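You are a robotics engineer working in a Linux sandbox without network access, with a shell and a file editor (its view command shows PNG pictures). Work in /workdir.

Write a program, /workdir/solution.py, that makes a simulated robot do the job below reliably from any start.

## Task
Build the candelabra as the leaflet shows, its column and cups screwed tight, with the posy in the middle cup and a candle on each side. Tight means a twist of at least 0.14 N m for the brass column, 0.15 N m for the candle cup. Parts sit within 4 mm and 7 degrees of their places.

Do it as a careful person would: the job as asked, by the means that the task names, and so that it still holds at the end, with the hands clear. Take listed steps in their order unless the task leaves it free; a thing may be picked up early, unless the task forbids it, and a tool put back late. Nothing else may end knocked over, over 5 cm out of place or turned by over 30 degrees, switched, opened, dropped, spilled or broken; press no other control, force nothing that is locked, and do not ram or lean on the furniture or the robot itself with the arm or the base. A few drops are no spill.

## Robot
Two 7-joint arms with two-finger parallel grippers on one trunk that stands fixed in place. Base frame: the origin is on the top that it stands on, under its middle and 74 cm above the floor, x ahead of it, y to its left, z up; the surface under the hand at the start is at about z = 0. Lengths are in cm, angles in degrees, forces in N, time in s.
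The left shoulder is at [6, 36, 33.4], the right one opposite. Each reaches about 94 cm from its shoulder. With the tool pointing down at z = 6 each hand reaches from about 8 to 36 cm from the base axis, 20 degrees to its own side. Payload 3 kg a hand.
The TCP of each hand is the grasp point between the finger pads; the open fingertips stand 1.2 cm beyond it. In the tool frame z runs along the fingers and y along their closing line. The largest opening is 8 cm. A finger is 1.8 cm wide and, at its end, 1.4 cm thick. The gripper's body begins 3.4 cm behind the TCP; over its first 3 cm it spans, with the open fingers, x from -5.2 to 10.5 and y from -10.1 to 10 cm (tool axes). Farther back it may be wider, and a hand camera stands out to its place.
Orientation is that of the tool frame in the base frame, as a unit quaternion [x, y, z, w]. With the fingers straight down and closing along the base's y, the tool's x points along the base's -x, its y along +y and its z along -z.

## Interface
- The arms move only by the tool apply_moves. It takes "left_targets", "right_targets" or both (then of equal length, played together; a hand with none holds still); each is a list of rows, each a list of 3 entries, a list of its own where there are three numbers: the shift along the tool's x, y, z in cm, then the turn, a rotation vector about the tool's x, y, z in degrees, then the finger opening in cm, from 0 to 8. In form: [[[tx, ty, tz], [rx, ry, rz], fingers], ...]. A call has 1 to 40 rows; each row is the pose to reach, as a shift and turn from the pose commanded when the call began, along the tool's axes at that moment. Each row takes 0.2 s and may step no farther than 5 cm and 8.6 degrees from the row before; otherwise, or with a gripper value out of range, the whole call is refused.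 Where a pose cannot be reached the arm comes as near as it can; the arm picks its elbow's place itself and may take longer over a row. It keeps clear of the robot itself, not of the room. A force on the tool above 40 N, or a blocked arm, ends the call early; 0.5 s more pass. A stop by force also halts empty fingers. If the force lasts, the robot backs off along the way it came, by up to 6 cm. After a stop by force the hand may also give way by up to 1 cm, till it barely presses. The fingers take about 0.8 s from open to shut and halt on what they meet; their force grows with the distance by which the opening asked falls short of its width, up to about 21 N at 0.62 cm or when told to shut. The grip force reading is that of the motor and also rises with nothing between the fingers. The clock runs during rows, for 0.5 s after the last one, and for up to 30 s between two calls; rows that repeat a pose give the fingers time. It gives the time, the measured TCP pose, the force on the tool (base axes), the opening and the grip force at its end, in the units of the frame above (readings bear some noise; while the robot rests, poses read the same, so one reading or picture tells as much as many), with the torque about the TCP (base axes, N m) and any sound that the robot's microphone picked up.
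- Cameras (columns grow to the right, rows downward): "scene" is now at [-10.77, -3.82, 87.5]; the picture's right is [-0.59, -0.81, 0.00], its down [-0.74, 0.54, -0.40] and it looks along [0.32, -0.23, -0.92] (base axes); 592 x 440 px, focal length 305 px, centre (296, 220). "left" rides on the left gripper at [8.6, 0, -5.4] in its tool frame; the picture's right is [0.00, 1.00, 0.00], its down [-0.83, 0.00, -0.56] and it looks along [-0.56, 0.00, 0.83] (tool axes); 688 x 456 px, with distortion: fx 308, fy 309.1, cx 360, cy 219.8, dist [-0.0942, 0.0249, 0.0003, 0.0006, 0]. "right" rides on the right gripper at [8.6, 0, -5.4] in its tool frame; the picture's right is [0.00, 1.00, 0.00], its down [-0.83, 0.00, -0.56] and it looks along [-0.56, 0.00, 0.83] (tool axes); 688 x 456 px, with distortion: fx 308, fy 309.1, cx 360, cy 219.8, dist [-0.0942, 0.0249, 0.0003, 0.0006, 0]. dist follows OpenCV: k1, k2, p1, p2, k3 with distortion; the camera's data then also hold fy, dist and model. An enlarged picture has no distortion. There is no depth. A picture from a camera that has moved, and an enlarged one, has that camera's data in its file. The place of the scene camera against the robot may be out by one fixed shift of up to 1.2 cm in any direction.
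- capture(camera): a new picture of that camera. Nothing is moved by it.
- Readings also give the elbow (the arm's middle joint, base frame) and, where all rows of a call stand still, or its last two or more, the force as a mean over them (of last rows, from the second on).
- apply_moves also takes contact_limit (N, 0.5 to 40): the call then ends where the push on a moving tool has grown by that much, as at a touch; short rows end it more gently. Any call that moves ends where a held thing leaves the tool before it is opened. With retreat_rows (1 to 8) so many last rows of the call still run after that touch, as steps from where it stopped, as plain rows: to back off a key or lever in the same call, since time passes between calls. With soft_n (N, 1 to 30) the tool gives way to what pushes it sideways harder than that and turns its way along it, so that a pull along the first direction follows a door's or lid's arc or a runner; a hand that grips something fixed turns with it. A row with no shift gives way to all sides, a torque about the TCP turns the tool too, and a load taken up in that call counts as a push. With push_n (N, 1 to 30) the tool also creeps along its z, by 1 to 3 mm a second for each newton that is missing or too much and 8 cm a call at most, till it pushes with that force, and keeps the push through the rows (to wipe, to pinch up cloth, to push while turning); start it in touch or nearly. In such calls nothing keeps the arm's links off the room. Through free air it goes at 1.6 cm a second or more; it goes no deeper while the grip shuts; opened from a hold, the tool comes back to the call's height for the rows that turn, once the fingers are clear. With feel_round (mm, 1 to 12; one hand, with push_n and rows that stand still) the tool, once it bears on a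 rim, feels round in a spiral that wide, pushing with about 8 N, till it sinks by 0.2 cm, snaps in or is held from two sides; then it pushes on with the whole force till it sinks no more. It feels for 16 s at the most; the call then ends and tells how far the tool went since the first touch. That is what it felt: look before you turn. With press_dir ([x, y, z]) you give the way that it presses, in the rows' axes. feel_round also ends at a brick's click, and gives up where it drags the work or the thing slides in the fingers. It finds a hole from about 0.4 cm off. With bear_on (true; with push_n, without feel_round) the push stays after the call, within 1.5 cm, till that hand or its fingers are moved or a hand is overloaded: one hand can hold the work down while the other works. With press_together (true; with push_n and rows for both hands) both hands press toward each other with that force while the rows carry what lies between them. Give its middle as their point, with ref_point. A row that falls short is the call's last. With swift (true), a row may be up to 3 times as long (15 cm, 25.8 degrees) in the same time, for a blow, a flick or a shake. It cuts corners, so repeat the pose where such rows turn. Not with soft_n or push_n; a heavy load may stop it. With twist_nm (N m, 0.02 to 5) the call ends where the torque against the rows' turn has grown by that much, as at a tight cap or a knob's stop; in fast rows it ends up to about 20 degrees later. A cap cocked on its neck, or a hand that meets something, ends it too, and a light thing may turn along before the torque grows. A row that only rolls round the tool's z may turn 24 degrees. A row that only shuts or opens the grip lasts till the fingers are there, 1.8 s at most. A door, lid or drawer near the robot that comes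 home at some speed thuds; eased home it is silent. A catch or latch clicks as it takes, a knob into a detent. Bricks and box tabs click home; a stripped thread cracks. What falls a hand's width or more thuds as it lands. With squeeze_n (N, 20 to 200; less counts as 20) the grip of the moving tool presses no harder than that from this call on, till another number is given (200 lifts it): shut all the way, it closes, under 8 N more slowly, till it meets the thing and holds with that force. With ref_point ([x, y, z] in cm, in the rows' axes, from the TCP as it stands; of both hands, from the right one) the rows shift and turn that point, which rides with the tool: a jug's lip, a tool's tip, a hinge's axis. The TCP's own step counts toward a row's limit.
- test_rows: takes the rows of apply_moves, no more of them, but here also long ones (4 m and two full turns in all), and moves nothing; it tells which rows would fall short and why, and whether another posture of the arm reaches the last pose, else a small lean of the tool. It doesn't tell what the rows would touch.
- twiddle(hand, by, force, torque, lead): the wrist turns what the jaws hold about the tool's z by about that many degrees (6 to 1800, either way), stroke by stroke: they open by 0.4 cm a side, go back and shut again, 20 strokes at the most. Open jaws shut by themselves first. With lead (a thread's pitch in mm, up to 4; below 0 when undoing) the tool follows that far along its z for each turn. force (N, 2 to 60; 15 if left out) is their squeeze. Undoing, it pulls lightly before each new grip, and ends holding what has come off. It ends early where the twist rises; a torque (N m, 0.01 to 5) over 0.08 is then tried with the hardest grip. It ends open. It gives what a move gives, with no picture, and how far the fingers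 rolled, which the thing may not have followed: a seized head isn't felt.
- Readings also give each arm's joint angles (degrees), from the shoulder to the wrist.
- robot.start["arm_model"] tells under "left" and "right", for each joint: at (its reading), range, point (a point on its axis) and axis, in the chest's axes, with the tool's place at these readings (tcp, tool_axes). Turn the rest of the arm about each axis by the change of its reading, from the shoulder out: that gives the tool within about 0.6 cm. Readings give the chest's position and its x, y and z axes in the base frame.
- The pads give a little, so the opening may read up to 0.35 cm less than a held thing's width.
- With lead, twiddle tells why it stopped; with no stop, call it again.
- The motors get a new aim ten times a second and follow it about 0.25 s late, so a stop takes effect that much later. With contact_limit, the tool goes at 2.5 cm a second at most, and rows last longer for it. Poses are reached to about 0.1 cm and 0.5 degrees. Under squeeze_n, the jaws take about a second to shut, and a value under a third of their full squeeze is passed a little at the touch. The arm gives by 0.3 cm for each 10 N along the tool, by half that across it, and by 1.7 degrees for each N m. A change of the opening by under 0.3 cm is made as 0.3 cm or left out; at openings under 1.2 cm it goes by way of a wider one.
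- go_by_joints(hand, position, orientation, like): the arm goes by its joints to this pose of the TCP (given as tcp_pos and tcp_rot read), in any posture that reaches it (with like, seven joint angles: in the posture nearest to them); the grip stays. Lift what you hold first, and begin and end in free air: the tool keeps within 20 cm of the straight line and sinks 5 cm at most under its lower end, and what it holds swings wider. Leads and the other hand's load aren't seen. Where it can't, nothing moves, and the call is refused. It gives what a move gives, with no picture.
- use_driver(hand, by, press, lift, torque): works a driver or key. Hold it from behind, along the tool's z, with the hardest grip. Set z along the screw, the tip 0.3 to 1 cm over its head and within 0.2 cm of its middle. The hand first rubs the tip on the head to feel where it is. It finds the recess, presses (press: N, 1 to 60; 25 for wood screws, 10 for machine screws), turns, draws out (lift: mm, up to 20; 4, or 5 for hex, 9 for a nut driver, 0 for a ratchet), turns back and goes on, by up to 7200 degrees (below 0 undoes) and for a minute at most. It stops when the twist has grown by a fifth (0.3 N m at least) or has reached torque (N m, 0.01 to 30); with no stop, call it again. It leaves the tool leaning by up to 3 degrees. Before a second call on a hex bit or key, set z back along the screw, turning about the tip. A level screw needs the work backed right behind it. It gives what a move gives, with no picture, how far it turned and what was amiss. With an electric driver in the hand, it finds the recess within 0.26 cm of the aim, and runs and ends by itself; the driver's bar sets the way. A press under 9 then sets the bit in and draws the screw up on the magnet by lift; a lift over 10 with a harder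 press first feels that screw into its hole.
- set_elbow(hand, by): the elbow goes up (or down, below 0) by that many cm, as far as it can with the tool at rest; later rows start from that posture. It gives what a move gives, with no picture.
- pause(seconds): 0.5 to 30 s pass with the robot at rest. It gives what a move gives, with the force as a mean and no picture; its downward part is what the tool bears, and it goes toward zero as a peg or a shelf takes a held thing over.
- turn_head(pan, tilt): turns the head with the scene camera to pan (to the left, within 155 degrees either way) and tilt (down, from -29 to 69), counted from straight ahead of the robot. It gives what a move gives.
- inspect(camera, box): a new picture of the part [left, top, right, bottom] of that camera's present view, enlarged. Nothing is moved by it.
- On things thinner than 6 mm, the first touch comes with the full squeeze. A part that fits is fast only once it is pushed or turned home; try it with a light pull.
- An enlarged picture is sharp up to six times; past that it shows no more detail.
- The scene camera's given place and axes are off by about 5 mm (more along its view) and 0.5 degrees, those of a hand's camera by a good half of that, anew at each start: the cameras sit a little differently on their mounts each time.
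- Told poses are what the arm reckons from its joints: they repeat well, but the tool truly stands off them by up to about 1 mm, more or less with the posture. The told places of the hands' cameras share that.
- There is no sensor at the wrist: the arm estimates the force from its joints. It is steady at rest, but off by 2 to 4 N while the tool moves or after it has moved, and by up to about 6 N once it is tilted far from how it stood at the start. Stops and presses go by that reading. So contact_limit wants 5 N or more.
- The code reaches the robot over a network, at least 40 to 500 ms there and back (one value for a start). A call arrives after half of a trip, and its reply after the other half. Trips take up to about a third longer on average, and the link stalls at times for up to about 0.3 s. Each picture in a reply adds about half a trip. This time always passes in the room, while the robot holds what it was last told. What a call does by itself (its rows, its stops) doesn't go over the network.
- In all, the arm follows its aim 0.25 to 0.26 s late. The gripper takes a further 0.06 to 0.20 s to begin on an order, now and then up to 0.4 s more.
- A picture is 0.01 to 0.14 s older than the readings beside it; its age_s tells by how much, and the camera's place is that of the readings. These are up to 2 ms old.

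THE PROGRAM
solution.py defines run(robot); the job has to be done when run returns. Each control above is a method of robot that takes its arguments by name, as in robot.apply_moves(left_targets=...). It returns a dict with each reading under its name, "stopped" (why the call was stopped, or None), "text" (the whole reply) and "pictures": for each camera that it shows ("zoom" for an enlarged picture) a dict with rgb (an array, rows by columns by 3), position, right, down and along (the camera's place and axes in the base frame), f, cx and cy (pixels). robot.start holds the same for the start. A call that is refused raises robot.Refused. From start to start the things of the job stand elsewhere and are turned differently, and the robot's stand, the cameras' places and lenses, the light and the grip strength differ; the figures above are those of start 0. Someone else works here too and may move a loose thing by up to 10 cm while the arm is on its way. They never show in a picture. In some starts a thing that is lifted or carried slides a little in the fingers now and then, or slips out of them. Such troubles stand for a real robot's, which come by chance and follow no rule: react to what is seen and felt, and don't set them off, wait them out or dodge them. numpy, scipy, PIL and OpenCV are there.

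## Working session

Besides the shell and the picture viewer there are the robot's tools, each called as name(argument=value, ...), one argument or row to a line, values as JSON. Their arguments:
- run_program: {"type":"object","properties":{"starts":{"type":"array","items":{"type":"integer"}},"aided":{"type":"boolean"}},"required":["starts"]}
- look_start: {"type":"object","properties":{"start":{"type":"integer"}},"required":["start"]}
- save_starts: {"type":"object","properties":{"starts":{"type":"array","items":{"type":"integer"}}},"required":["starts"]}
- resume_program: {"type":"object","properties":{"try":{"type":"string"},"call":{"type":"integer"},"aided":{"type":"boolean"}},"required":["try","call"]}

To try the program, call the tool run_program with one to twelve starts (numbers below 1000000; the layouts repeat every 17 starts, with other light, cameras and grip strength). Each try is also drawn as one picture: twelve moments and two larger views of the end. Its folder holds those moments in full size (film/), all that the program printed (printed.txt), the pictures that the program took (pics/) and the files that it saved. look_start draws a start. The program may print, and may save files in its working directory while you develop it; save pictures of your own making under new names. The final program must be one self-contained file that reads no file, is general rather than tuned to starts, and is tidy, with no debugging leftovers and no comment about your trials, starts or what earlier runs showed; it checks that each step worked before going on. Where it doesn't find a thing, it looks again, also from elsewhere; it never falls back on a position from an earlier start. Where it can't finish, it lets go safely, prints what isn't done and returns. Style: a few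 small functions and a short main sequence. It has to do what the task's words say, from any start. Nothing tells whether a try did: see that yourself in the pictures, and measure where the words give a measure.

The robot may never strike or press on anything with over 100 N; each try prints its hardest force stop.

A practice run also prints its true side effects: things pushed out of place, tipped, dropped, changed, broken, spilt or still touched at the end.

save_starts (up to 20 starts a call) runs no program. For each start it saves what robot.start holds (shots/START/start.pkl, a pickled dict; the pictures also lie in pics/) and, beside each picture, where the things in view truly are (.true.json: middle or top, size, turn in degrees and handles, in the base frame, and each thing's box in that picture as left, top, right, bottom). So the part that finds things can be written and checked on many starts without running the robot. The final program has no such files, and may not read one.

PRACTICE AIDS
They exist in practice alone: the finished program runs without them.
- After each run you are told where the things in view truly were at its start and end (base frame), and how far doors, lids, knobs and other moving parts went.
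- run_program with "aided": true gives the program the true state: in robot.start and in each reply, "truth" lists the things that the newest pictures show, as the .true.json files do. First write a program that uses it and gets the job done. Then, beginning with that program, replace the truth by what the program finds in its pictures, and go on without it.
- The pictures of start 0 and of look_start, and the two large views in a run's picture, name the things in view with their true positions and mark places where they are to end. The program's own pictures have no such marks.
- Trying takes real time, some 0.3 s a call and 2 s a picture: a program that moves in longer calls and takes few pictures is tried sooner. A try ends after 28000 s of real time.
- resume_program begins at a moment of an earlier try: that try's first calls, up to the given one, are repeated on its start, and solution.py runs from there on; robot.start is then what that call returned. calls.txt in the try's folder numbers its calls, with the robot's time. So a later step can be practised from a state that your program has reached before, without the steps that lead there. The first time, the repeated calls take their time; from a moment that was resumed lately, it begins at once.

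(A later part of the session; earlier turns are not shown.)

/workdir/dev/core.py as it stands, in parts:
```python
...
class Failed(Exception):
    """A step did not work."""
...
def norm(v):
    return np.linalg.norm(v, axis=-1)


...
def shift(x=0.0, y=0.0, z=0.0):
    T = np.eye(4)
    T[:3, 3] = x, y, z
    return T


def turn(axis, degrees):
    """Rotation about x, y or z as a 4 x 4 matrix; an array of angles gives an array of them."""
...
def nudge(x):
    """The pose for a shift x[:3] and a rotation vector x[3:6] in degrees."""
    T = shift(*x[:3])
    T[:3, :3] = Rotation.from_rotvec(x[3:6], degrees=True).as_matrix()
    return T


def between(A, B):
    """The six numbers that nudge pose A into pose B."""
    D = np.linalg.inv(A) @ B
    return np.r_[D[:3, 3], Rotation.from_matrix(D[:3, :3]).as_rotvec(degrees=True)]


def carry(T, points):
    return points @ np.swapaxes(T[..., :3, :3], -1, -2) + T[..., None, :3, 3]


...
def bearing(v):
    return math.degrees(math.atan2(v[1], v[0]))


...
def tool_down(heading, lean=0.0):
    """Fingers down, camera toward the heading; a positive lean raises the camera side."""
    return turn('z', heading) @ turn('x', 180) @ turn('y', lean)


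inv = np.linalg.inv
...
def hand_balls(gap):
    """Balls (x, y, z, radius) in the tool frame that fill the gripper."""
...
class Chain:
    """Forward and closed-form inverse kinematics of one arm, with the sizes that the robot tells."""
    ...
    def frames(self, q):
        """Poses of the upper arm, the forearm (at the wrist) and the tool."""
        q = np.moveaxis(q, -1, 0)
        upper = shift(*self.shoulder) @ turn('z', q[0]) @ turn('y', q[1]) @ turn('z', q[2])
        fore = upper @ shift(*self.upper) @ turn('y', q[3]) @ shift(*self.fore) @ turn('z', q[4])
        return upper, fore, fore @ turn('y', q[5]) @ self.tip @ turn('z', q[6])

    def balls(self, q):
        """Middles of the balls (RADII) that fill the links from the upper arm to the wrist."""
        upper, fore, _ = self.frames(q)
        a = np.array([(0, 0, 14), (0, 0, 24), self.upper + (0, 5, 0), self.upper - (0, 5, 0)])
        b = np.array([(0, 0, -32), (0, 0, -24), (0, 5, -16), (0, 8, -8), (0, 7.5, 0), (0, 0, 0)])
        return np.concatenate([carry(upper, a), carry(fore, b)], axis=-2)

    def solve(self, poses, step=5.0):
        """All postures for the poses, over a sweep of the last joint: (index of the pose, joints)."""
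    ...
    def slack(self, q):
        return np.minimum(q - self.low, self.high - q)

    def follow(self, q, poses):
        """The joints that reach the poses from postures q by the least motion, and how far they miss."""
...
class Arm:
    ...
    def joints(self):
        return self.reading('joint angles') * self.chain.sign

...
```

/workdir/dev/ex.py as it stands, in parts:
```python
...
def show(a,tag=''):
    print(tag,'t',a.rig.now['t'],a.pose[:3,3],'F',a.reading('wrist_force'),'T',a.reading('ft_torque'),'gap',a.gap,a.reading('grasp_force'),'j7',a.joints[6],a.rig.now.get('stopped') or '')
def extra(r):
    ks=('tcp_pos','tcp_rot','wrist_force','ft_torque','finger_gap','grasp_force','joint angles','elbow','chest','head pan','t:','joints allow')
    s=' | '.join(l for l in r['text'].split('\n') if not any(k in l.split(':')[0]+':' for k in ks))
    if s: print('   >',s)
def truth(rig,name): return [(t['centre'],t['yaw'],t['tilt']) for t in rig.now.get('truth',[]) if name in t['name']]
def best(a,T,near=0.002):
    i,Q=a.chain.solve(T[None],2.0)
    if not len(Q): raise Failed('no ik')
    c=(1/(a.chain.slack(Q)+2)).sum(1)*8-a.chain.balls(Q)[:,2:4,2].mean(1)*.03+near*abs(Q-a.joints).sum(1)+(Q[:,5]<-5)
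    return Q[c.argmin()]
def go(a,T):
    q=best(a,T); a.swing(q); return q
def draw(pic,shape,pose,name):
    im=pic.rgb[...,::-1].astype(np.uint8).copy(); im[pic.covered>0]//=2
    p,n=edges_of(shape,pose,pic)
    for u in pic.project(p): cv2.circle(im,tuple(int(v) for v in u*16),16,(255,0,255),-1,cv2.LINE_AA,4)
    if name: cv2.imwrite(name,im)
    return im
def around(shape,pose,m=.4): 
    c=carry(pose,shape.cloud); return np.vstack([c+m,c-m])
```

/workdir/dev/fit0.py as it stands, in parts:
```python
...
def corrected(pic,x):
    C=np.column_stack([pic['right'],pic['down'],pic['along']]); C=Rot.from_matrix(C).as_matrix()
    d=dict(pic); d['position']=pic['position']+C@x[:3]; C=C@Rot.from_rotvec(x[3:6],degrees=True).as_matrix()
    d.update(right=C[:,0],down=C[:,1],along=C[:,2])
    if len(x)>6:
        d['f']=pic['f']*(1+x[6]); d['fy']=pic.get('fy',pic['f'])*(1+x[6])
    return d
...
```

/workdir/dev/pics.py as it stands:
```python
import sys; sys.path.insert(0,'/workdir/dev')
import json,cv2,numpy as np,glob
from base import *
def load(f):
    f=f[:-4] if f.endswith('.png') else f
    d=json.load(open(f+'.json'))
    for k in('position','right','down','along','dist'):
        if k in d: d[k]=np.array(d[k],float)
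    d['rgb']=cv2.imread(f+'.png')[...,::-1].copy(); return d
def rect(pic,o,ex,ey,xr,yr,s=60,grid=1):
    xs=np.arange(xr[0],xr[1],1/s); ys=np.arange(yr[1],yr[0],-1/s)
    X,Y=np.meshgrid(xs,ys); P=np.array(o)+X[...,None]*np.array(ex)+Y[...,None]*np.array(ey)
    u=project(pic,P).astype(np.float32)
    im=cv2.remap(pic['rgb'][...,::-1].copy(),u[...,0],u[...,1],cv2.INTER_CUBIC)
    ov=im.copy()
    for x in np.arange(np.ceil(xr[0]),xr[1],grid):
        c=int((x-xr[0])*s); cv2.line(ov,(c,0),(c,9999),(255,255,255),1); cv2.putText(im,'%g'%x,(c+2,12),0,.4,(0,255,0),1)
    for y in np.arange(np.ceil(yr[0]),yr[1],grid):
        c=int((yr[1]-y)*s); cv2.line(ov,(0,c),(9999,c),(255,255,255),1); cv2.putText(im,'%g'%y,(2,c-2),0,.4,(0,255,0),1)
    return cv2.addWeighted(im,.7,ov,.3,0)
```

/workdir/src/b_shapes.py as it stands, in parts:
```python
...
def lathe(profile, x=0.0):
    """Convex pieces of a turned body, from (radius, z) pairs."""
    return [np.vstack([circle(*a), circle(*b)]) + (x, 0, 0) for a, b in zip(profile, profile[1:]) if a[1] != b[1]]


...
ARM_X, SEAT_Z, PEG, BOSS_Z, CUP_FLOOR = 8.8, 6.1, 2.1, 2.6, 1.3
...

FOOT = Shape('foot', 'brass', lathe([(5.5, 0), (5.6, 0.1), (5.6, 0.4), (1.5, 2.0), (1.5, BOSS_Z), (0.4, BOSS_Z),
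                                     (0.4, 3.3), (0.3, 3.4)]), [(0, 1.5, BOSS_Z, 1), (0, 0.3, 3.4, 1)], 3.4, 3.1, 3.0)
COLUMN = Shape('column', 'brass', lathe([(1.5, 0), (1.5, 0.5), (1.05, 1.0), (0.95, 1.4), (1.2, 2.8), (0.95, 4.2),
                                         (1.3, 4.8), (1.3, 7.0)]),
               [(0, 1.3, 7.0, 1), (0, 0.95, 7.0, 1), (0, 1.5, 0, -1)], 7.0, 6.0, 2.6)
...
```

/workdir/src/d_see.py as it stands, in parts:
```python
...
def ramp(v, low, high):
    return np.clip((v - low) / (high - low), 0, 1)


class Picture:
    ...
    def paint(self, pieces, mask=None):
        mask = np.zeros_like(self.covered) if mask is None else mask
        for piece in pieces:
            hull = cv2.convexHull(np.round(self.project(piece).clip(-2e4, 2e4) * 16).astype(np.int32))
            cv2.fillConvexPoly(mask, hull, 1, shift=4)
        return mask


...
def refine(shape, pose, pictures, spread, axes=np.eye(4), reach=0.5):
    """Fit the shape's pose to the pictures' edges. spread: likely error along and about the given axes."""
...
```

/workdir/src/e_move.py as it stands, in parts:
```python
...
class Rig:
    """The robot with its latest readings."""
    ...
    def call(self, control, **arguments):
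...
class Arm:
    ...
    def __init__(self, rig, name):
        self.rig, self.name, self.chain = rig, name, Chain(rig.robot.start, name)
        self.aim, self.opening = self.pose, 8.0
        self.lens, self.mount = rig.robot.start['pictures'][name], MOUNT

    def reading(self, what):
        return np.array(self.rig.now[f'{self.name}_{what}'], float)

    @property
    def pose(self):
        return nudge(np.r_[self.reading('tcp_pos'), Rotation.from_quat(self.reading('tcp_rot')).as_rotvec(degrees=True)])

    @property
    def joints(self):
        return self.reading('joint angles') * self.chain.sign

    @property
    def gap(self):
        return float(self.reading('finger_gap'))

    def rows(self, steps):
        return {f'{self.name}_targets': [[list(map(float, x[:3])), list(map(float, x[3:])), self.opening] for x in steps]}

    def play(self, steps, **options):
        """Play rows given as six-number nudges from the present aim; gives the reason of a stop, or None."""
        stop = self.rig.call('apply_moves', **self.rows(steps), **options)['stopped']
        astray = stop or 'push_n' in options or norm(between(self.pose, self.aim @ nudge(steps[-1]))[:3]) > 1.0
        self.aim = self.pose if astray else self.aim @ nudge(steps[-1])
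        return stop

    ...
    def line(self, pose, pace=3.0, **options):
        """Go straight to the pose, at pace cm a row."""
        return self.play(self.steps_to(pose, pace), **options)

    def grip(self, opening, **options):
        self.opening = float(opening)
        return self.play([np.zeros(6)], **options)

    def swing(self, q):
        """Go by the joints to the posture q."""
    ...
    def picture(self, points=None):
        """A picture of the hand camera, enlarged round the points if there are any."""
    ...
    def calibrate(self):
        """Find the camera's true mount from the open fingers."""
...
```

View /tmp/m.png

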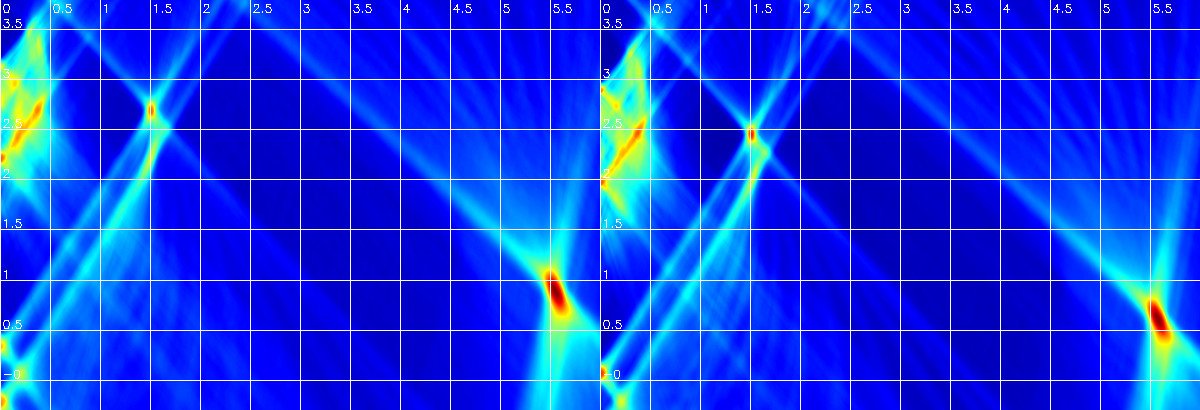

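```bash
cd /workdir; python3 - <<'E'
import re
p='src/b_shapes.py'; s=open(p).read()
s=s.replace("""lathe([(5.5, 0), (5.6, 0.1), (5.6, 0.4), (1.5, 2.0), (1.5, BOSS_Z), (0.4, BOSS_Z),
                                     (0.4, 3.3), (0.3, 3.4)]), [(0, 1.5, BOSS_Z, 1), (0, 0.3, 3.4, 1)], 3.4, 3.1, 3.0)""",
"""lathe([(5.6, 0), (5.6, 0.62), (5.5, 0.8), (1.5, 2.0), (1.5, BOSS_Z), (0.4, BOSS_Z),
                                     (0.4, 3.3), (0.3, 3.4)]),
             [(0, 5.53, 0.77, 1), (0, 1.5, BOSS_Z, 1), (0, 0.3, 3.4, 1)], 3.4, 3.1, 3.0)""")
open(p,'w').write(s)
p='src/e_move.py'; s=open(p).read()
s=s.replace("""    @property
    def pose(self):
        return nudge(np.r_[self.reading('tcp_pos'), Rotation.from_quat(self.reading('tcp_rot')).as_rotvec(degrees=True)])
""","""    @property
    def measured(self):
        turned = Rotation.from_quat(self.reading('tcp_rot')).as_rotvec(degrees=True)
        return nudge(np.r_[self.reading('tcp_pos'), turned])

    @property
    def pose(self):
        \"\"\"The aim where the tool has reached it, as that is free of the readings' noise.\"\"\"
        lag = between(self.aim, self.measured)
        return self.aim if norm(lag[:3]) < 0.15 and norm(lag[3:]) < 0.5 else self.measured
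""")
s=s.replace("self.aim, self.opening = self.pose, 8.0","self.aim, self.opening = self.measured, 8.0")
s=s.replace("norm(between(self.pose, self.aim @","norm(between(self.measured, self.aim @").replace("self.aim = self.pose if","self.aim = self.measured if")
open(p,'w').write(s)
E
./build; cat >> dev/ex.py <<'E'
FLIP=turn('x',180)
def inhand(a,shape,guess,name=None):
    T=a.pose; p=a.picture(around(shape,T@guess,.6))
    P,q=refine(shape,T@guess,[p],[.15,.01,.15,.1,2,0],axes=T); G=inv(T)@P
    print(' inhand',shape.name,between(guess,G),G[:3,3],'q %.2f'%q); draw(p,shape,P,name); return G
def locate(a,shape,guess,spread=(.2,.2,.1,0,0,0),name=None,pts=None,hide=None):
    p=a.picture(around(shape,guess,.8) if pts is None else pts)
    if hide is not None: p.paint([carry(a.pose@hide[1],x) for x in hide[0].pieces],p.covered)
    P,q=refine(shape,guess,[p],spread); print(' locate',shape.name,P[:3,3],between(guess,P)[3:],'q %.2f'%q); draw(p,shape,P,name); return P
def goj7(a,T,j7):
    "tool turned about its z so that joint 7 stands near j7"
    q=best(a,T); q[6]=j7; a.swing(q)
E
cat > solution.py <<'E'
import sys; sys.path.insert(0,'/workdir/dev')
from ex import *
def run(robot):
    rig=Rig(robot); L,a=rig.arms
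    for h in rig.arms: h.calibrate()
    F=shift(24.8,-2.1,0)
    go(L,shift(30,50,40)@tool_down(180))
    C=shift(23.7,13.7,1.42)@turn('z',107)@turn('y',92)@shift(z=-3.5)
    G=shift(*(C@shift(z=5.9))[:2,3],1.5)@tool_down(107,-25)
    go(a,shift(z=25)@G); a.line(shift(z=9)@G)
    C=locate(a,COLUMN,C,(.2,.2,.05,0,0,2),'a.png')
    G=shift(*(C@shift(z=5.9))[:2,3],1.5)@tool_down(bearing(C[:3,2]),-25)
    a.opening=5; a.line(shift(z=3)@G); a.line(G,contact_limit=8); show(a,'at'); a.grip(0); show(a,'shut')
    H=inv(G)@C; a.line(shift(z=12)@G); show(a,'lift')
    H=inhand(a,COLUMN,H,'b.png')
    S=shift(20,14,0)
    # upright, fingers pointing to heading 45
    az=45; T=S@turn('z',az)@inv(H); T=S@turn('z',2*az-bearing(T[:3,2]))@inv(H); print(T[:3,2],T[:3,3])
    go(a,shift(z=14)@T); H2=inhand(a,COLUMN,H,'c.png')
    a.line(shift(z=1)@T); show(a,'above'); a.line(shift(z=-.5)@T,contact_limit=5); show(a,'touch'); print(T[2,3])
    a.grip(6); a.line(a.aim@shift(z=-4)); a.line(shift(z=10)@a.aim)
    go(a,S@shift(z=22)@tool_down(180)); a.line(S@shift(z=11)@tool_down(180))
    S=locate(a,COLUMN,S,name='d.png'); print(truth(rig,'column'))
    G=shift(*S[:2,3],6.0)@tool_down(180); a.line(G); a.grip(0); show(a,'shut')
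    H=inv(G)@shift(*S[:2,3],0); a.line(shift(z=8)@G); H=inhand(a,COLUMN,H,'e.png')
    T=F@shift(z=12.5)@tool_down(0)
    q=best(a,T); print(q); a.swing(q)
    F=locate(a,FOOT,F,name='f.png',hide=(COLUMN,H)); H=inhand(a,COLUMN,H,'g.png')
    T=shift(*F[:2,3],0)@shift(z=3.7)@turn('z',0)@inv(H); T=shift(*F[:2,3],3.7)@turn('z',-bearing(T[:3,0]))@inv(H)
    a.line(T); show(a,'over'); rig.call('capture',camera='right')
    a.line(shift(z=-1.3)@T,contact_limit=5); show(a,'touch'); print('bottom z',(a.pose@H)[2,3])
    for k in range(3):
        a.play([np.r_[0,0,0,0,0,18.*i] for i in range(1,6)],push_n=5,twist_nm=.1); show(a,'roll'); extra(rig.now)
    rig.call('capture',camera='right'); print(truth(rig,'column'),truth(rig,'foot'))
    r=rig.call('twiddle',hand='right',by=720,force=20,torque=.2,lead=1.25); show(a,'tw'); extra(r)
    rig.call('capture',camera='right'); print(truth(rig,'column'),truth(rig,'foot'))
E
```

```text
(no output)
```

run_program(
  starts=[13],
  aided=true,
)

```text
start 13: the program crashed; ended at 16 s after 16 calls; force stops 0; side effects: cb column is still touched; picture: runs/008_start13/film.png
truly, at the start (base frame, cm): candelabra foot middle [24.8, -2.1, 1.7], turned -92.0 degrees; candelabra branch middle [41.5, 0.9, 1.3], turned -91.0 degrees; drip dish middle [21.7, 32.5, 2.2], turned 90.0 degrees; drip dish middle [28.7, 32.5, 2.2], turned 90.0 degrees; drip dish middle [35.7, 32.5, 2.2], turned 90.0 degrees; short dinner candle middle [31.0, -20.3, 7.1], turned 100.0 degrees; short dinner candle middle [37.7, -19.1, 7.1], turned 100.0 degrees; taped posy middle [6.0, -17.1, 1.9], turned -154.0 degrees; brass column middle [23.7, 13.7, 1.4], turned 107.0 degrees; candle cup middle [7.3, 22.2, 1.7], turned 167.0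 degrees; candle cup middle [34.8, 16.7, 1.7], turned -98.0 degrees; candle cup middle [39.8, 21.9, 1.7], turned 30.0 degrees; white rose middle [31.8, 46.0, 8.9], turned 90.0 degrees; red ranunculus middle [35.4, 52.0, 8.7], turned 90.0 degrees; candelabra leaflet middle [54.4, -1.2, 13.3], turned -91.0 degrees; purple rose middle [28.3, 52.0, 8.9], turned 90.0 degrees
truly, at the end (base frame, cm): candelabra foot middle [24.8, -2.1, 1.7], turned -92.0 degrees; candelabra branch middle [41.5, 0.9, 1.3], turned -91.0 degrees; drip dish middle [21.7, 32.5, 2.2], turned 90.0 degrees; drip dish middle [35.7, 32.5, 2.2], turned 90.0 degrees; short dinner candle middle [31.0, -20.3, 7.1], turned 100.0 degrees; short dinner candle middle [37.7, -19.1, 7.1], turned 100.0 degrees; taped posy middle [6.0, -17.1, 1.9], turned -154.0 degrees; brass column middle [23.7, 13.6, 13.4], turned 118.0 degrees; candle cup middle [7.3, 22.2, 1.7], turned 167.0 degrees; candle cup middle [34.8, 16.7, 1.7], turned -98.0 degrees; candle cup middle [39.8, 21.9, 1.7], turned 30.0 degrees; parts board middle [28.7, 29.5, 0.8], turned -90.0 degrees; branch holder middle [35.1, 2.7, 1.5], turned -95.0 degrees; purple rose middle [28.3, 52.0, 8.9], turned 90.0 degrees; white rose middle [31.8, 46.0, 8.9], turned 90.0 degrees; red ranunculus middle [35.4, 52.0, 8.7], turned 90.0 degrees
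 locate column [24.77 10.29  1.56] [0.63 0.   0.02] q 0.90
at t 13.3 [23.11 15.94  1.5 ] F [-0.2  0.8 -0.8] T [0.03 0.08 0.2 ] gap 5.01 0.1 j7 -179.4 
shut t 14.5 [23.11 15.94  1.5 ] F [-0.6  0.9 -0.7] T [0.03 0.05 0.19] gap 2.58 37.3 j7 -179.4 
lift t 16.0 [23.11 15.94 13.5 ] F [ 0.6  0.6 -3.8] T [ 0.02  0.15 -0.06] gap 2.58 36.8 j7 -184.3 
 inhand column [-0.   -0.    0.02  0.   -0.12  0.01] [-5.35  0.    2.43] q 0.77
[ 0.65  0.65 -0.39] [19.91 13.91  5.87]
Traceback (most recent call last):
  File "/workdir/dev/core.py", line 469, in call
    reply = getattr(self.robot, control)(**arguments)
Refused: it found no way there; nothing moved

During handling of the above exception, another exception occurred:

Traceback (most recent call last):
  File "solution.py", line 19, in run
    go(a,shift(z=14)@T); H2=inhand(a,COLUMN,H,'c.png')
    ~~^^^^^^^^^^^^^^^^^
  File "/workdir/dev/ex.py", line 16, in go
    q=best(a,T); a.swing(q); return q
                 ~~~~~~~^^^
  File "/workdir/dev/core.py", line 532, in swing
    stop = self.rig.call('go_by_joints', hand=self.name, position=pose[:3, 3].tolist(),
           ~~~~~~~~~~~~~^^^^^^^^^^^^^^^^^^^^^^^^^^^^^^^^^^^^^^^^^^^^^^^^^^^^^^^^^^^^^^^
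  File "/workdir/dev/core.py", line 471, in call
    raise Failed(f'{control} was refused: {refusal}')
core.Failed: go_by_joints was refused: it found no way there; nothing moved
```

```bash
cd /workdir
cat > /tmp/a.py <<'E'
from fit0 import *
x=np.load('dev/he_right_0.npy')[:6]
p=corrected(load('runs/004_start6/pics/034_right'),x); print(p['position'])
g=lambda p:dict(p,rgb=(255*(p['rgb']/255.)**.6).astype(np.uint8))
a=rect(g(p),[0,0,0],[1,0,0],[0,0,1],(-10,20),(-3,45),12,5)
b=rect(g(p),[0,36,0],[1,0,0],[0,0,1],(-15,25),(-3,45),12,5)
c=rect(g(load('runs/002_start2/pics/000_scene')),[0,0,0],[0,-1,0],[1,0,0],(-55,55),(-18,30),9,5)
d=rect(corrected(load('runs/004_start6/pics/034_right'),x),[0,-17,0],[1,0,0],[0,0,1],(35,70),(-3,35),12,5)
o=np.zeros((580,1850,3),np.uint8)
for im,c_ in ((a,0),(b,365),(c,850)): o[:im.shape[0],c_:c_+im.shape[1]]=im
cv2.imwrite('/tmp/m.png',o)
E
./py /tmp/a.py
```

```text
[ 30.54887191 -23.09714731  22.52875061]
```

View /tmp/m.png

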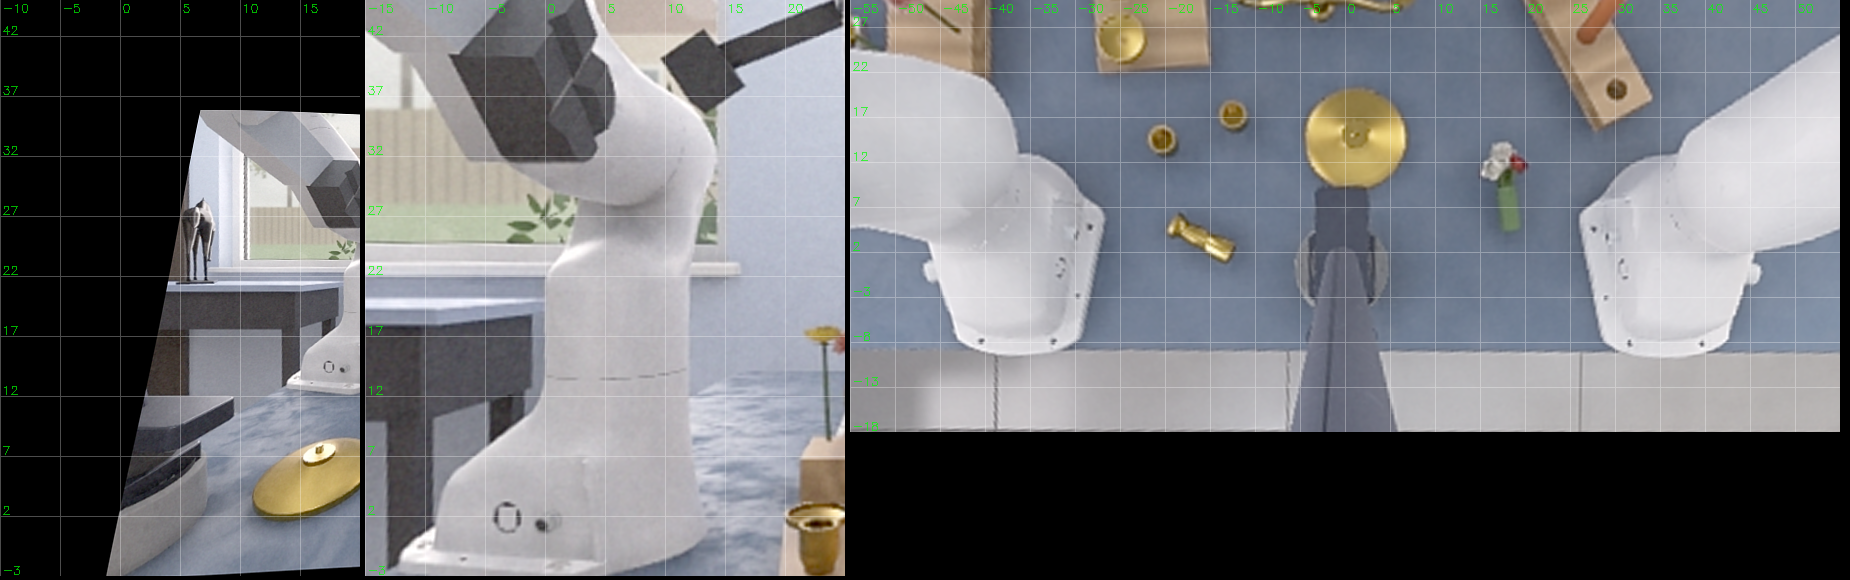

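```bash
cd /workdir; cat > src/f_plan.py <<'E'


# ---------------------------------------------------------------- planning

MAST = np.array([(0, 0, 1, 5.4), (0, 0, 6, 4.6)] + [(x, y, 10.5, 1.8) for x in (-2, 1, 4, 6.3) for y in (-1.3, 1.3)]
                + [(-0.5, 0, z, 3.2) for z in range(13, 80, 3)] + [(-6, 0, 88, 11)], float)


def base_balls(arm):
    return np.array([(0, 0, 4, 7.5), (-8, -3, 2, 6.8), (-8, 3, 2, 6.8), (0, 0, 12, 6.2), (0, 0, 19, 6.2),
                     (0, 0, 26, 7.0), (0, 0, 33.4, 8.5)]) + np.r_[arm.chain.shoulder[:2], 0, 0]


def arm_balls(arm):
    """Balls that fill the arm and its hand as they stand."""
    hand = hand_balls(arm.gap)
    return np.vstack([np.column_stack([arm.chain.balls(arm.joints), Chain.RADII]), base_balls(arm),
                      np.column_stack([carry(arm.pose, hand[:, :3]), hand[:, 3]])])


def gap_to(balls, middles, radii):
    """The gap between each of the balls (middles, radii) and the nearest of the given ones."""
    square = (middles ** 2).sum(-1)[..., None] - 2 * middles @ balls[:, :3].T + (balls[:, :3] ** 2).sum(1)
    return (np.sqrt(np.maximum(square, 0)) - balls[:, 3]).min(-1) - radii


class Space:
    """What one arm has to keep clear of. Ease is clearance in units of the least that each piece needs."""

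    def __init__(self, arm, obstacles, opening=None, load=None, margin=0.0):
        self.arm, self.chain, self.tree = arm, arm.chain, cKDTree(obstacles)
        self.balls = hand_balls(arm.opening if opening is None else opening)
        self.need = np.interp(-self.balls[:, 2], [1, 3, 6, 15], [0.12, 0.3, 0.45, 1.0]) + margin
        if load is not None:
            load = load[np.unique(np.round(load / 1.2), axis=0, return_index=True)[1]]
            self.balls = np.vstack([self.balls, np.column_stack([load, np.full(len(load), 0.3)])])
            self.need = np.r_[self.need, np.full(len(load), 0.2 + margin)]
        other = next(a for a in arm.rig.arms if a is not arm)
        self.robot, self.base = np.vstack([MAST, arm_balls(other)]), base_balls(arm)
        self.margin = margin

    def room(self, middles, radii):
        return np.minimum(self.tree.query(middles, distance_upper_bound=14)[0], middles[..., 2]) - radii

    def hand_ease(self, poses):
        middles, radii = carry(poses, self.balls[:, :3]), self.balls[:, 3]
        body = gap_to(np.vstack([self.robot, self.base]), middles, radii) / (1.0 + self.margin)
        return np.minimum(self.room(middles, radii) / self.need, body).min(-1)

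    def link_ease(self, q):
        middles, radii = self.chain.balls(q), Chain.RADII
        own = gap_to(self.base, middles[..., 5:, :], radii[5:]).min(-1)
        others = np.minimum(self.room(middles[..., 4:, :], radii[4:]).min(-1),
                            gap_to(self.robot, middles, radii).min(-1))
        return np.minimum(own / 1.0, others / (1.3 + self.margin))

    def ease(self, q):
        return np.minimum(self.hand_ease(self.chain.frames(q)[2]), self.link_ease(q))

    def strain(self, q):
        """How awkward postures are: near their limits, stretched, with the wrist turned over or the elbow low."""
        near = (np.array([1, 1, 1, 1, 1, 1, 0.7]) * 6 / (self.chain.slack(q) + 2)).sum(1)
        elbow = self.chain.balls(q)[:, 2:4, 2].mean(1)
        return near + 2 * ramp(-q[:, 3], -55, -30) + 2 * ramp(-q[:, 5], -5, 20) + 2 * ramp(-elbow, -58, -20)

    def plans(self, options, costs=0.0, keep=250):
        """Rank the options, each a row of tool poses joined by straight moves, the tightest one first.

        Gives (cost, index of the option, joints at each of its poses) for those that can be done.
        """
        ease = self.hand_ease(options).min(1)
        costs = costs + 2.5 / np.clip(ease, 0.5, 8)
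        clear = np.flatnonzero(ease >= 1)
        index, q = self.chain.solve(options[clear, 0])
        if not len(q):
            return []
        index = clear[index]
        cost = costs[index] + self.strain(q) + 0.0012 * abs(q - self.arm.joints).sum(1)
        cost += 3.0 / np.clip(self.link_ease(q), 0.05, 5)
        ranked = np.argsort(cost)
        rank = np.array([np.count_nonzero(index[ranked[:n]] == index[k]) for n, k in enumerate(ranked[:3000])])
        best = ranked[:3000][rank < max(4, keep // len(clear))][:keep]
        index, cost, path, good = index[best], cost[best], [q[best]], np.ones(len(best), bool)
        for step in range(1, options.shape[1]):
            q, miss = self.chain.follow(path[-1], options[index, step])
            good &= (miss < 0.1) & (abs(q - path[-1]).max(1) < 60)
            cost += 0.5 * self.strain(q) / (options.shape[1] - 1)
            path.append(q)
        path = np.stack(path, 1)
        good &= self.link_ease(path).min(1) >= 1
        return sorted(((cost[k], index[k], path[k]) for k in np.flatnonzero(good)), key=lambda plan: plan[0])

    def raised(self, q, by):
        for _ in range(3):
            q = self.chain.follow(q[None], (shift(z=by / 3) @ self.chain.frames(q)[2])[None])[0][0]
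        return q

    def route(self, start, goal):
        """Postures from start to goal between which the joints can go straight."""
        ends = np.minimum(self.ease(np.array([start, goal])) - 0.03, 1.0)

        def clear(way):
            legs = [np.linspace(a, b, 2 + int(abs(b - a).max() / 3)) for a, b in zip(way, way[1:])]
            q = np.vstack(legs)
            tool = self.chain.frames(q)[2][:, :3, 3]
            need = np.minimum(ends[0] + norm(tool - tool[0]) / 15, ends[1] + norm(tool - tool[-1]) / 15).clip(None, 1)
            return (self.ease(q[::4]) >= need[::4]).all() and (self.ease(q) >= need).all()

        starts, goals = ([[q]] + [[q, self.raised(q, by)] for by in (8, 16, 26)] for q in (start, goal))
        pairs = sorted(itertools.product(range(4), repeat=2), key=sum)
        for i, j in pairs:
            if clear(starts[i] + goals[j][::-1]):
                return starts[i] + goals[j][::-1]
        random = np.random.default_rng(0)
        for attempt in range(400):
            i, j = pairs[random.integers(len(pairs))]
            via = (starts[i][-1] + goals[j][-1]) / 2 + random.normal(0, 12 + attempt / 12, 7)
            way = starts[i] + [via.clip(self.chain.low + 4, self.chain.high - 4)] + goals[j][::-1]
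            if clear(way):
                return way
        raise Failed('no clear way for the arm')

    def hops(self, a, b):
        """Split a joint move until the tool stays near the straight line in each piece."""
        tool = self.chain.frames(np.linspace(a, b, 12))[2][:, :3, 3]
        stray = norm(tool - np.linspace(tool[0], tool[-1], 12)).max()
        if stray < 12 and min(tool[0, 2], tool[-1, 2]) - tool[:, 2].min() < 2.5:
            return [b]
        return self.hops(a, (a + b) / 2) + self.hops((a + b) / 2, b)

    def go(self, goal):
        """Bring the arm to the posture along a clear route."""
        way = self.route(self.arm.joints, goal)
        for a, b in zip(way, way[1:]):
            for q in self.hops(a, b):
                stop = self.arm.swing(q)
                if stop:
                    raise Failed(f'stopped on the way: {stop}')
E
./build; cat >> dev/ex.py <<'E'
def room13():
    g=lambda *r:np.array(np.meshgrid(*r)).reshape(3,-1).T
    leaf=np.array([(44.8+z*.5,y,z) for y in np.arange(-22,21.) for z in np.arange(0,27.)])
    return np.vstack([leaf,g(np.arange(22,38.),np.arange(44,56.),[3,10,17]),g([31,37.7],[-20.3,-19.1],np.arange(14.))])
def reach(a,poses,obst,load=None,opening=None,costs=0.):
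    "go to last pose of best option; returns option"
    sp=Space(a,obst,opening); pl=sp.plans(poses,costs)
    if not pl: raise Failed('no plan')
    c,i,path=pl[0]; Space(a,obst,opening,load,1.5).go(path[-1]); print('plan %.2f'%c,path[0].round(),path[-1].round(),'at',a.joints.round()); return poses[i]
def above(T,*hs): return np.stack([T]+[shift(z=h)@T for h in hs],-3)
YAWS=np.arange(0,360,10.)
E
cat > solution.py <<'E'
import sys; sys.path.insert(0,'/workdir/dev')
from ex import *
def run(robot):
    rig=Rig(robot); L,a=rig.arms; O=room13()
    for h in rig.arms: h.calibrate()
    F=shift(24.8,-2.1,0)
    reach(L,above(shift(30,50,40)@tool_down(YAWS)),O)
    reach(a,above((shift(30,0,32)@tool_down(0,-45))[None]),O); a.picture()
    C=shift(23.7,13.7,1.42)@turn('z',107)@turn('y',92)@shift(z=-3.5)
    G=shift(*(C@shift(z=5.9))[:2,3],1.5)@tool_down(107,-25)
    reach(a,above((shift(z=9)@G)[None]),O)
    a.opening=5; a.line(shift(z=3)@G); a.line(G,contact_limit=8); a.grip(0); show(a,'shut')
    H=inv(G)@C; a.line(shift(z=12)@G); show(a,'lift')
    H=inhand(a,COLUMN,H,'b.png')
    S=shift(20,14,0)
    T=reach(a,above(S@turn('z',YAWS)@inv(H),4,8),np.vstack([O,carry(F,FOOT.cloud)]),carry(H,COLUMN.cloud))[0]
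    H2=inhand(a,COLUMN,H,'c.png')
    a.line(shift(z=1)@T); show(a,'above'); a.line(shift(z=-.5)@T,contact_limit=5); show(a,'touch'); print(T[2,3])
    a.grip(6); a.line(a.aim@shift(z=-4)); a.line(shift(z=6)@a.aim)
    G=reach(a,above(S@shift(z=6)@tool_down(YAWS),6),np.vstack([O,carry(S@shift(z=-2),COLUMN.cloud)]))[0]
    S=locate(a,COLUMN,S,name='d.png'); print(truth(rig,'column'))
    G[:2,3]=S[:2,3]; a.line(G); a.grip(0); show(a,'shut')
    H=inv(G)@shift(*S[:2,3],0); a.line(shift(z=8)@G); H=inhand(a,COLUMN,H,'e.png')
    reach(a,above((F@shift(z=12.5)@tool_down(0))[None]),O); print(a.joints)
    F=locate(a,FOOT,F,name='f.png',hide=(COLUMN,H)); H=inhand(a,COLUMN,H,'g.png')
    T=shift(*F[:2,3],3.7)@inv(H); T=shift(*F[:2,3],3.7)@turn('z',-bearing(T[:3,0]))@inv(H)
    a.line(T); show(a,'over'); rig.call('capture',camera='right')
    a.line(shift(z=-1.3)@T,contact_limit=5); show(a,'touch'); print('bottom z',(a.pose@H)[2,3])
    for k in range(3):
        a.play([np.r_[0,0,0,0,0,15.*i] for i in range(1,6)],push_n=5,twist_nm=.1); show(a,'roll'); extra(rig.now)
    rig.call('capture',camera='right'); print(truth(rig,'column'),truth(rig,'foot'))
    r=rig.call('twiddle',hand='right',by=720,force=20,torque=.2,lead=1.25); a.aim=a.measured; show(a,'tw'); extra(r)
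    rig.call('capture',camera='right'); print(truth(rig,'column'),truth(rig,'foot'))
E
```

```text
(no output)
```

run_program(
  starts=[13],
  aided=true,
)

```text
start 13: the program crashed; ended at 15 s after 16 calls; force stops 0; side effects: cb column is still touched; picture: runs/009_start13/film.png
truly, at the start (base frame, cm): candelabra foot middle [24.8, -2.1, 1.7], turned -92.0 degrees; candelabra branch middle [41.5, 0.9, 1.3], turned -91.0 degrees; drip dish middle [21.7, 32.5, 2.2], turned 90.0 degrees; drip dish middle [28.7, 32.5, 2.2], turned 90.0 degrees; drip dish middle [35.7, 32.5, 2.2], turned 90.0 degrees; short dinner candle middle [31.0, -20.3, 7.1], turned 100.0 degrees; short dinner candle middle [37.7, -19.1, 7.1], turned 100.0 degrees; taped posy middle [6.0, -17.1, 1.9], turned -154.0 degrees; brass column middle [23.7, 13.7, 1.4], turned 107.0 degrees; candle cup middle [7.3, 22.2, 1.7], turned 167.0 degrees; candle cup middle [34.8, 16.7, 1.7], turned -98.0 degrees; candle cup middle [39.8, 21.9, 1.7], turned 30.0 degrees; white rose middle [31.8, 46.0, 8.9], turned 90.0 degrees; red ranunculus middle [35.4, 52.0, 8.7], turned 90.0 degrees; candelabra leaflet middle [54.4, -1.2, 13.3], turned -91.0 degrees; purple rose middle [28.3, 52.0, 8.9], turned 90.0 degrees
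truly, at the end (base frame, cm): candelabra foot middle [24.8, -2.1, 1.7], turned -92.0 degrees; candelabra branch middle [41.5, 0.9, 1.3], turned -91.0 degrees; drip dish middle [21.7, 32.5, 2.2], turned 90.0 degrees; drip dish middle [35.7, 32.5, 2.2], turned 90.0 degrees; short dinner candle middle [31.0, -20.3, 7.1], turned 100.0 degrees; short dinner candle middle [37.7, -19.1, 7.1], turned 100.0 degrees; taped posy middle [6.0, -17.1, 1.9], turned -154.0 degrees; brass column middle [23.7, 13.7, 13.4], turned 81.0 degrees; candle cup middle [7.3, 22.2, 1.7], turned 167.0 degrees; candle cup middle [34.8, 16.7, 1.7], turned -98.0 degrees; candle cup middle [39.8, 21.9, 1.7], turned 30.0 degrees; parts board middle [28.7, 29.5, 0.8], turned -90.0 degrees; branch holder middle [35.1, 2.7, 1.5], turned -95.0 degrees; purple rose middle [28.3, 52.0, 8.9], turned 90.0 degrees; white rose middle [31.8, 46.0, 8.9], turned 90.0 degrees; red ranunculus middle [35.4, 52.0, 8.7], turned 90.0 degrees
 94. -145.] at [  48.    1.   -6.  121.   29.   94. -145.]
plan 2.25 [  57.   32.   20.  109.  -25.   66. -195.] [  57.   32.   20.  109.  -25.   66. -195.] at [  55.   32.   22.  109.  -26.   66. -194.]
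shut t 13.5 [23.   15.99  1.5 ] F [ 0.4  2.2 -1.1] T [-0.25  0.11 -0.01] gap 2.58 36.9 j7 -190.3 
lift t 14.9 [23.   15.99 13.5 ] F [-1.  -0.2 -2.7] T [0.21 0.16 0.11] gap 2.58 36.9 j7 -195.6 
 inhand column [-0.02 -0.   -0.06 -0.   -0.13 -0.01] [-5.42  0.    2.46] q 0.96
Traceback (most recent call last):
  File "/workdir/dev/core.py", line 469, in call
    reply = getattr(self.robot, control)(**arguments)
Refused: it found no way there; nothing moved

During handling of the above exception, another exception occurred:

Traceback (most recent call last):
  File "solution.py", line 16, in run
    T=reach(a,above(S@turn('z',YAWS)@inv(H),4,8),np.vstack([O,carry(F,FOOT.cloud)]),carry(H,COLUMN.cloud))[0]
      ~~~~~^^^^^^^^^^^^^^^^^^^^^^^^^^^^^^^^^^^^^^^^^^^^^^^^^^^^^^^^^^^^^^^^^^^^^^^^^^^^^^^^^^^^^^^^^^^^^^^
  File "/workdir/dev/ex.py", line 45, in reach
    c,i,path=pl[0]; Space(a,obst,opening,load,1.5).go(path[-1]); print('plan %.2f'%c,path[0].round(),path[-1].round(),'at',a.joints.round()); return poses[i]
                    ~~~~~~~~~~~~~~~~~~~~~~~~~~~~~~~~~^^^^^^^^^^
  File "/workdir/dev/core.py", line 703, in go
    stop = self.arm.swing(q)
  File "/workdir/dev/core.py", line 532, in swing
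    stop = self.rig.call('go_by_joints', hand=self.name, position=pose[:3, 3].tolist(),
           ~~~~~~~~~~~~~^^^^^^^^^^^^^^^^^^^^^^^^^^^^^^^^^^^^^^^^^^^^^^^^^^^^^^^^^^^^^^^
  File "/workdir/dev/core.py", line 471, in call
    raise Failed(f'{control} was refused: {refusal}')
core.Failed: go_by_joints was refused: it found no way there; nothing moved
```

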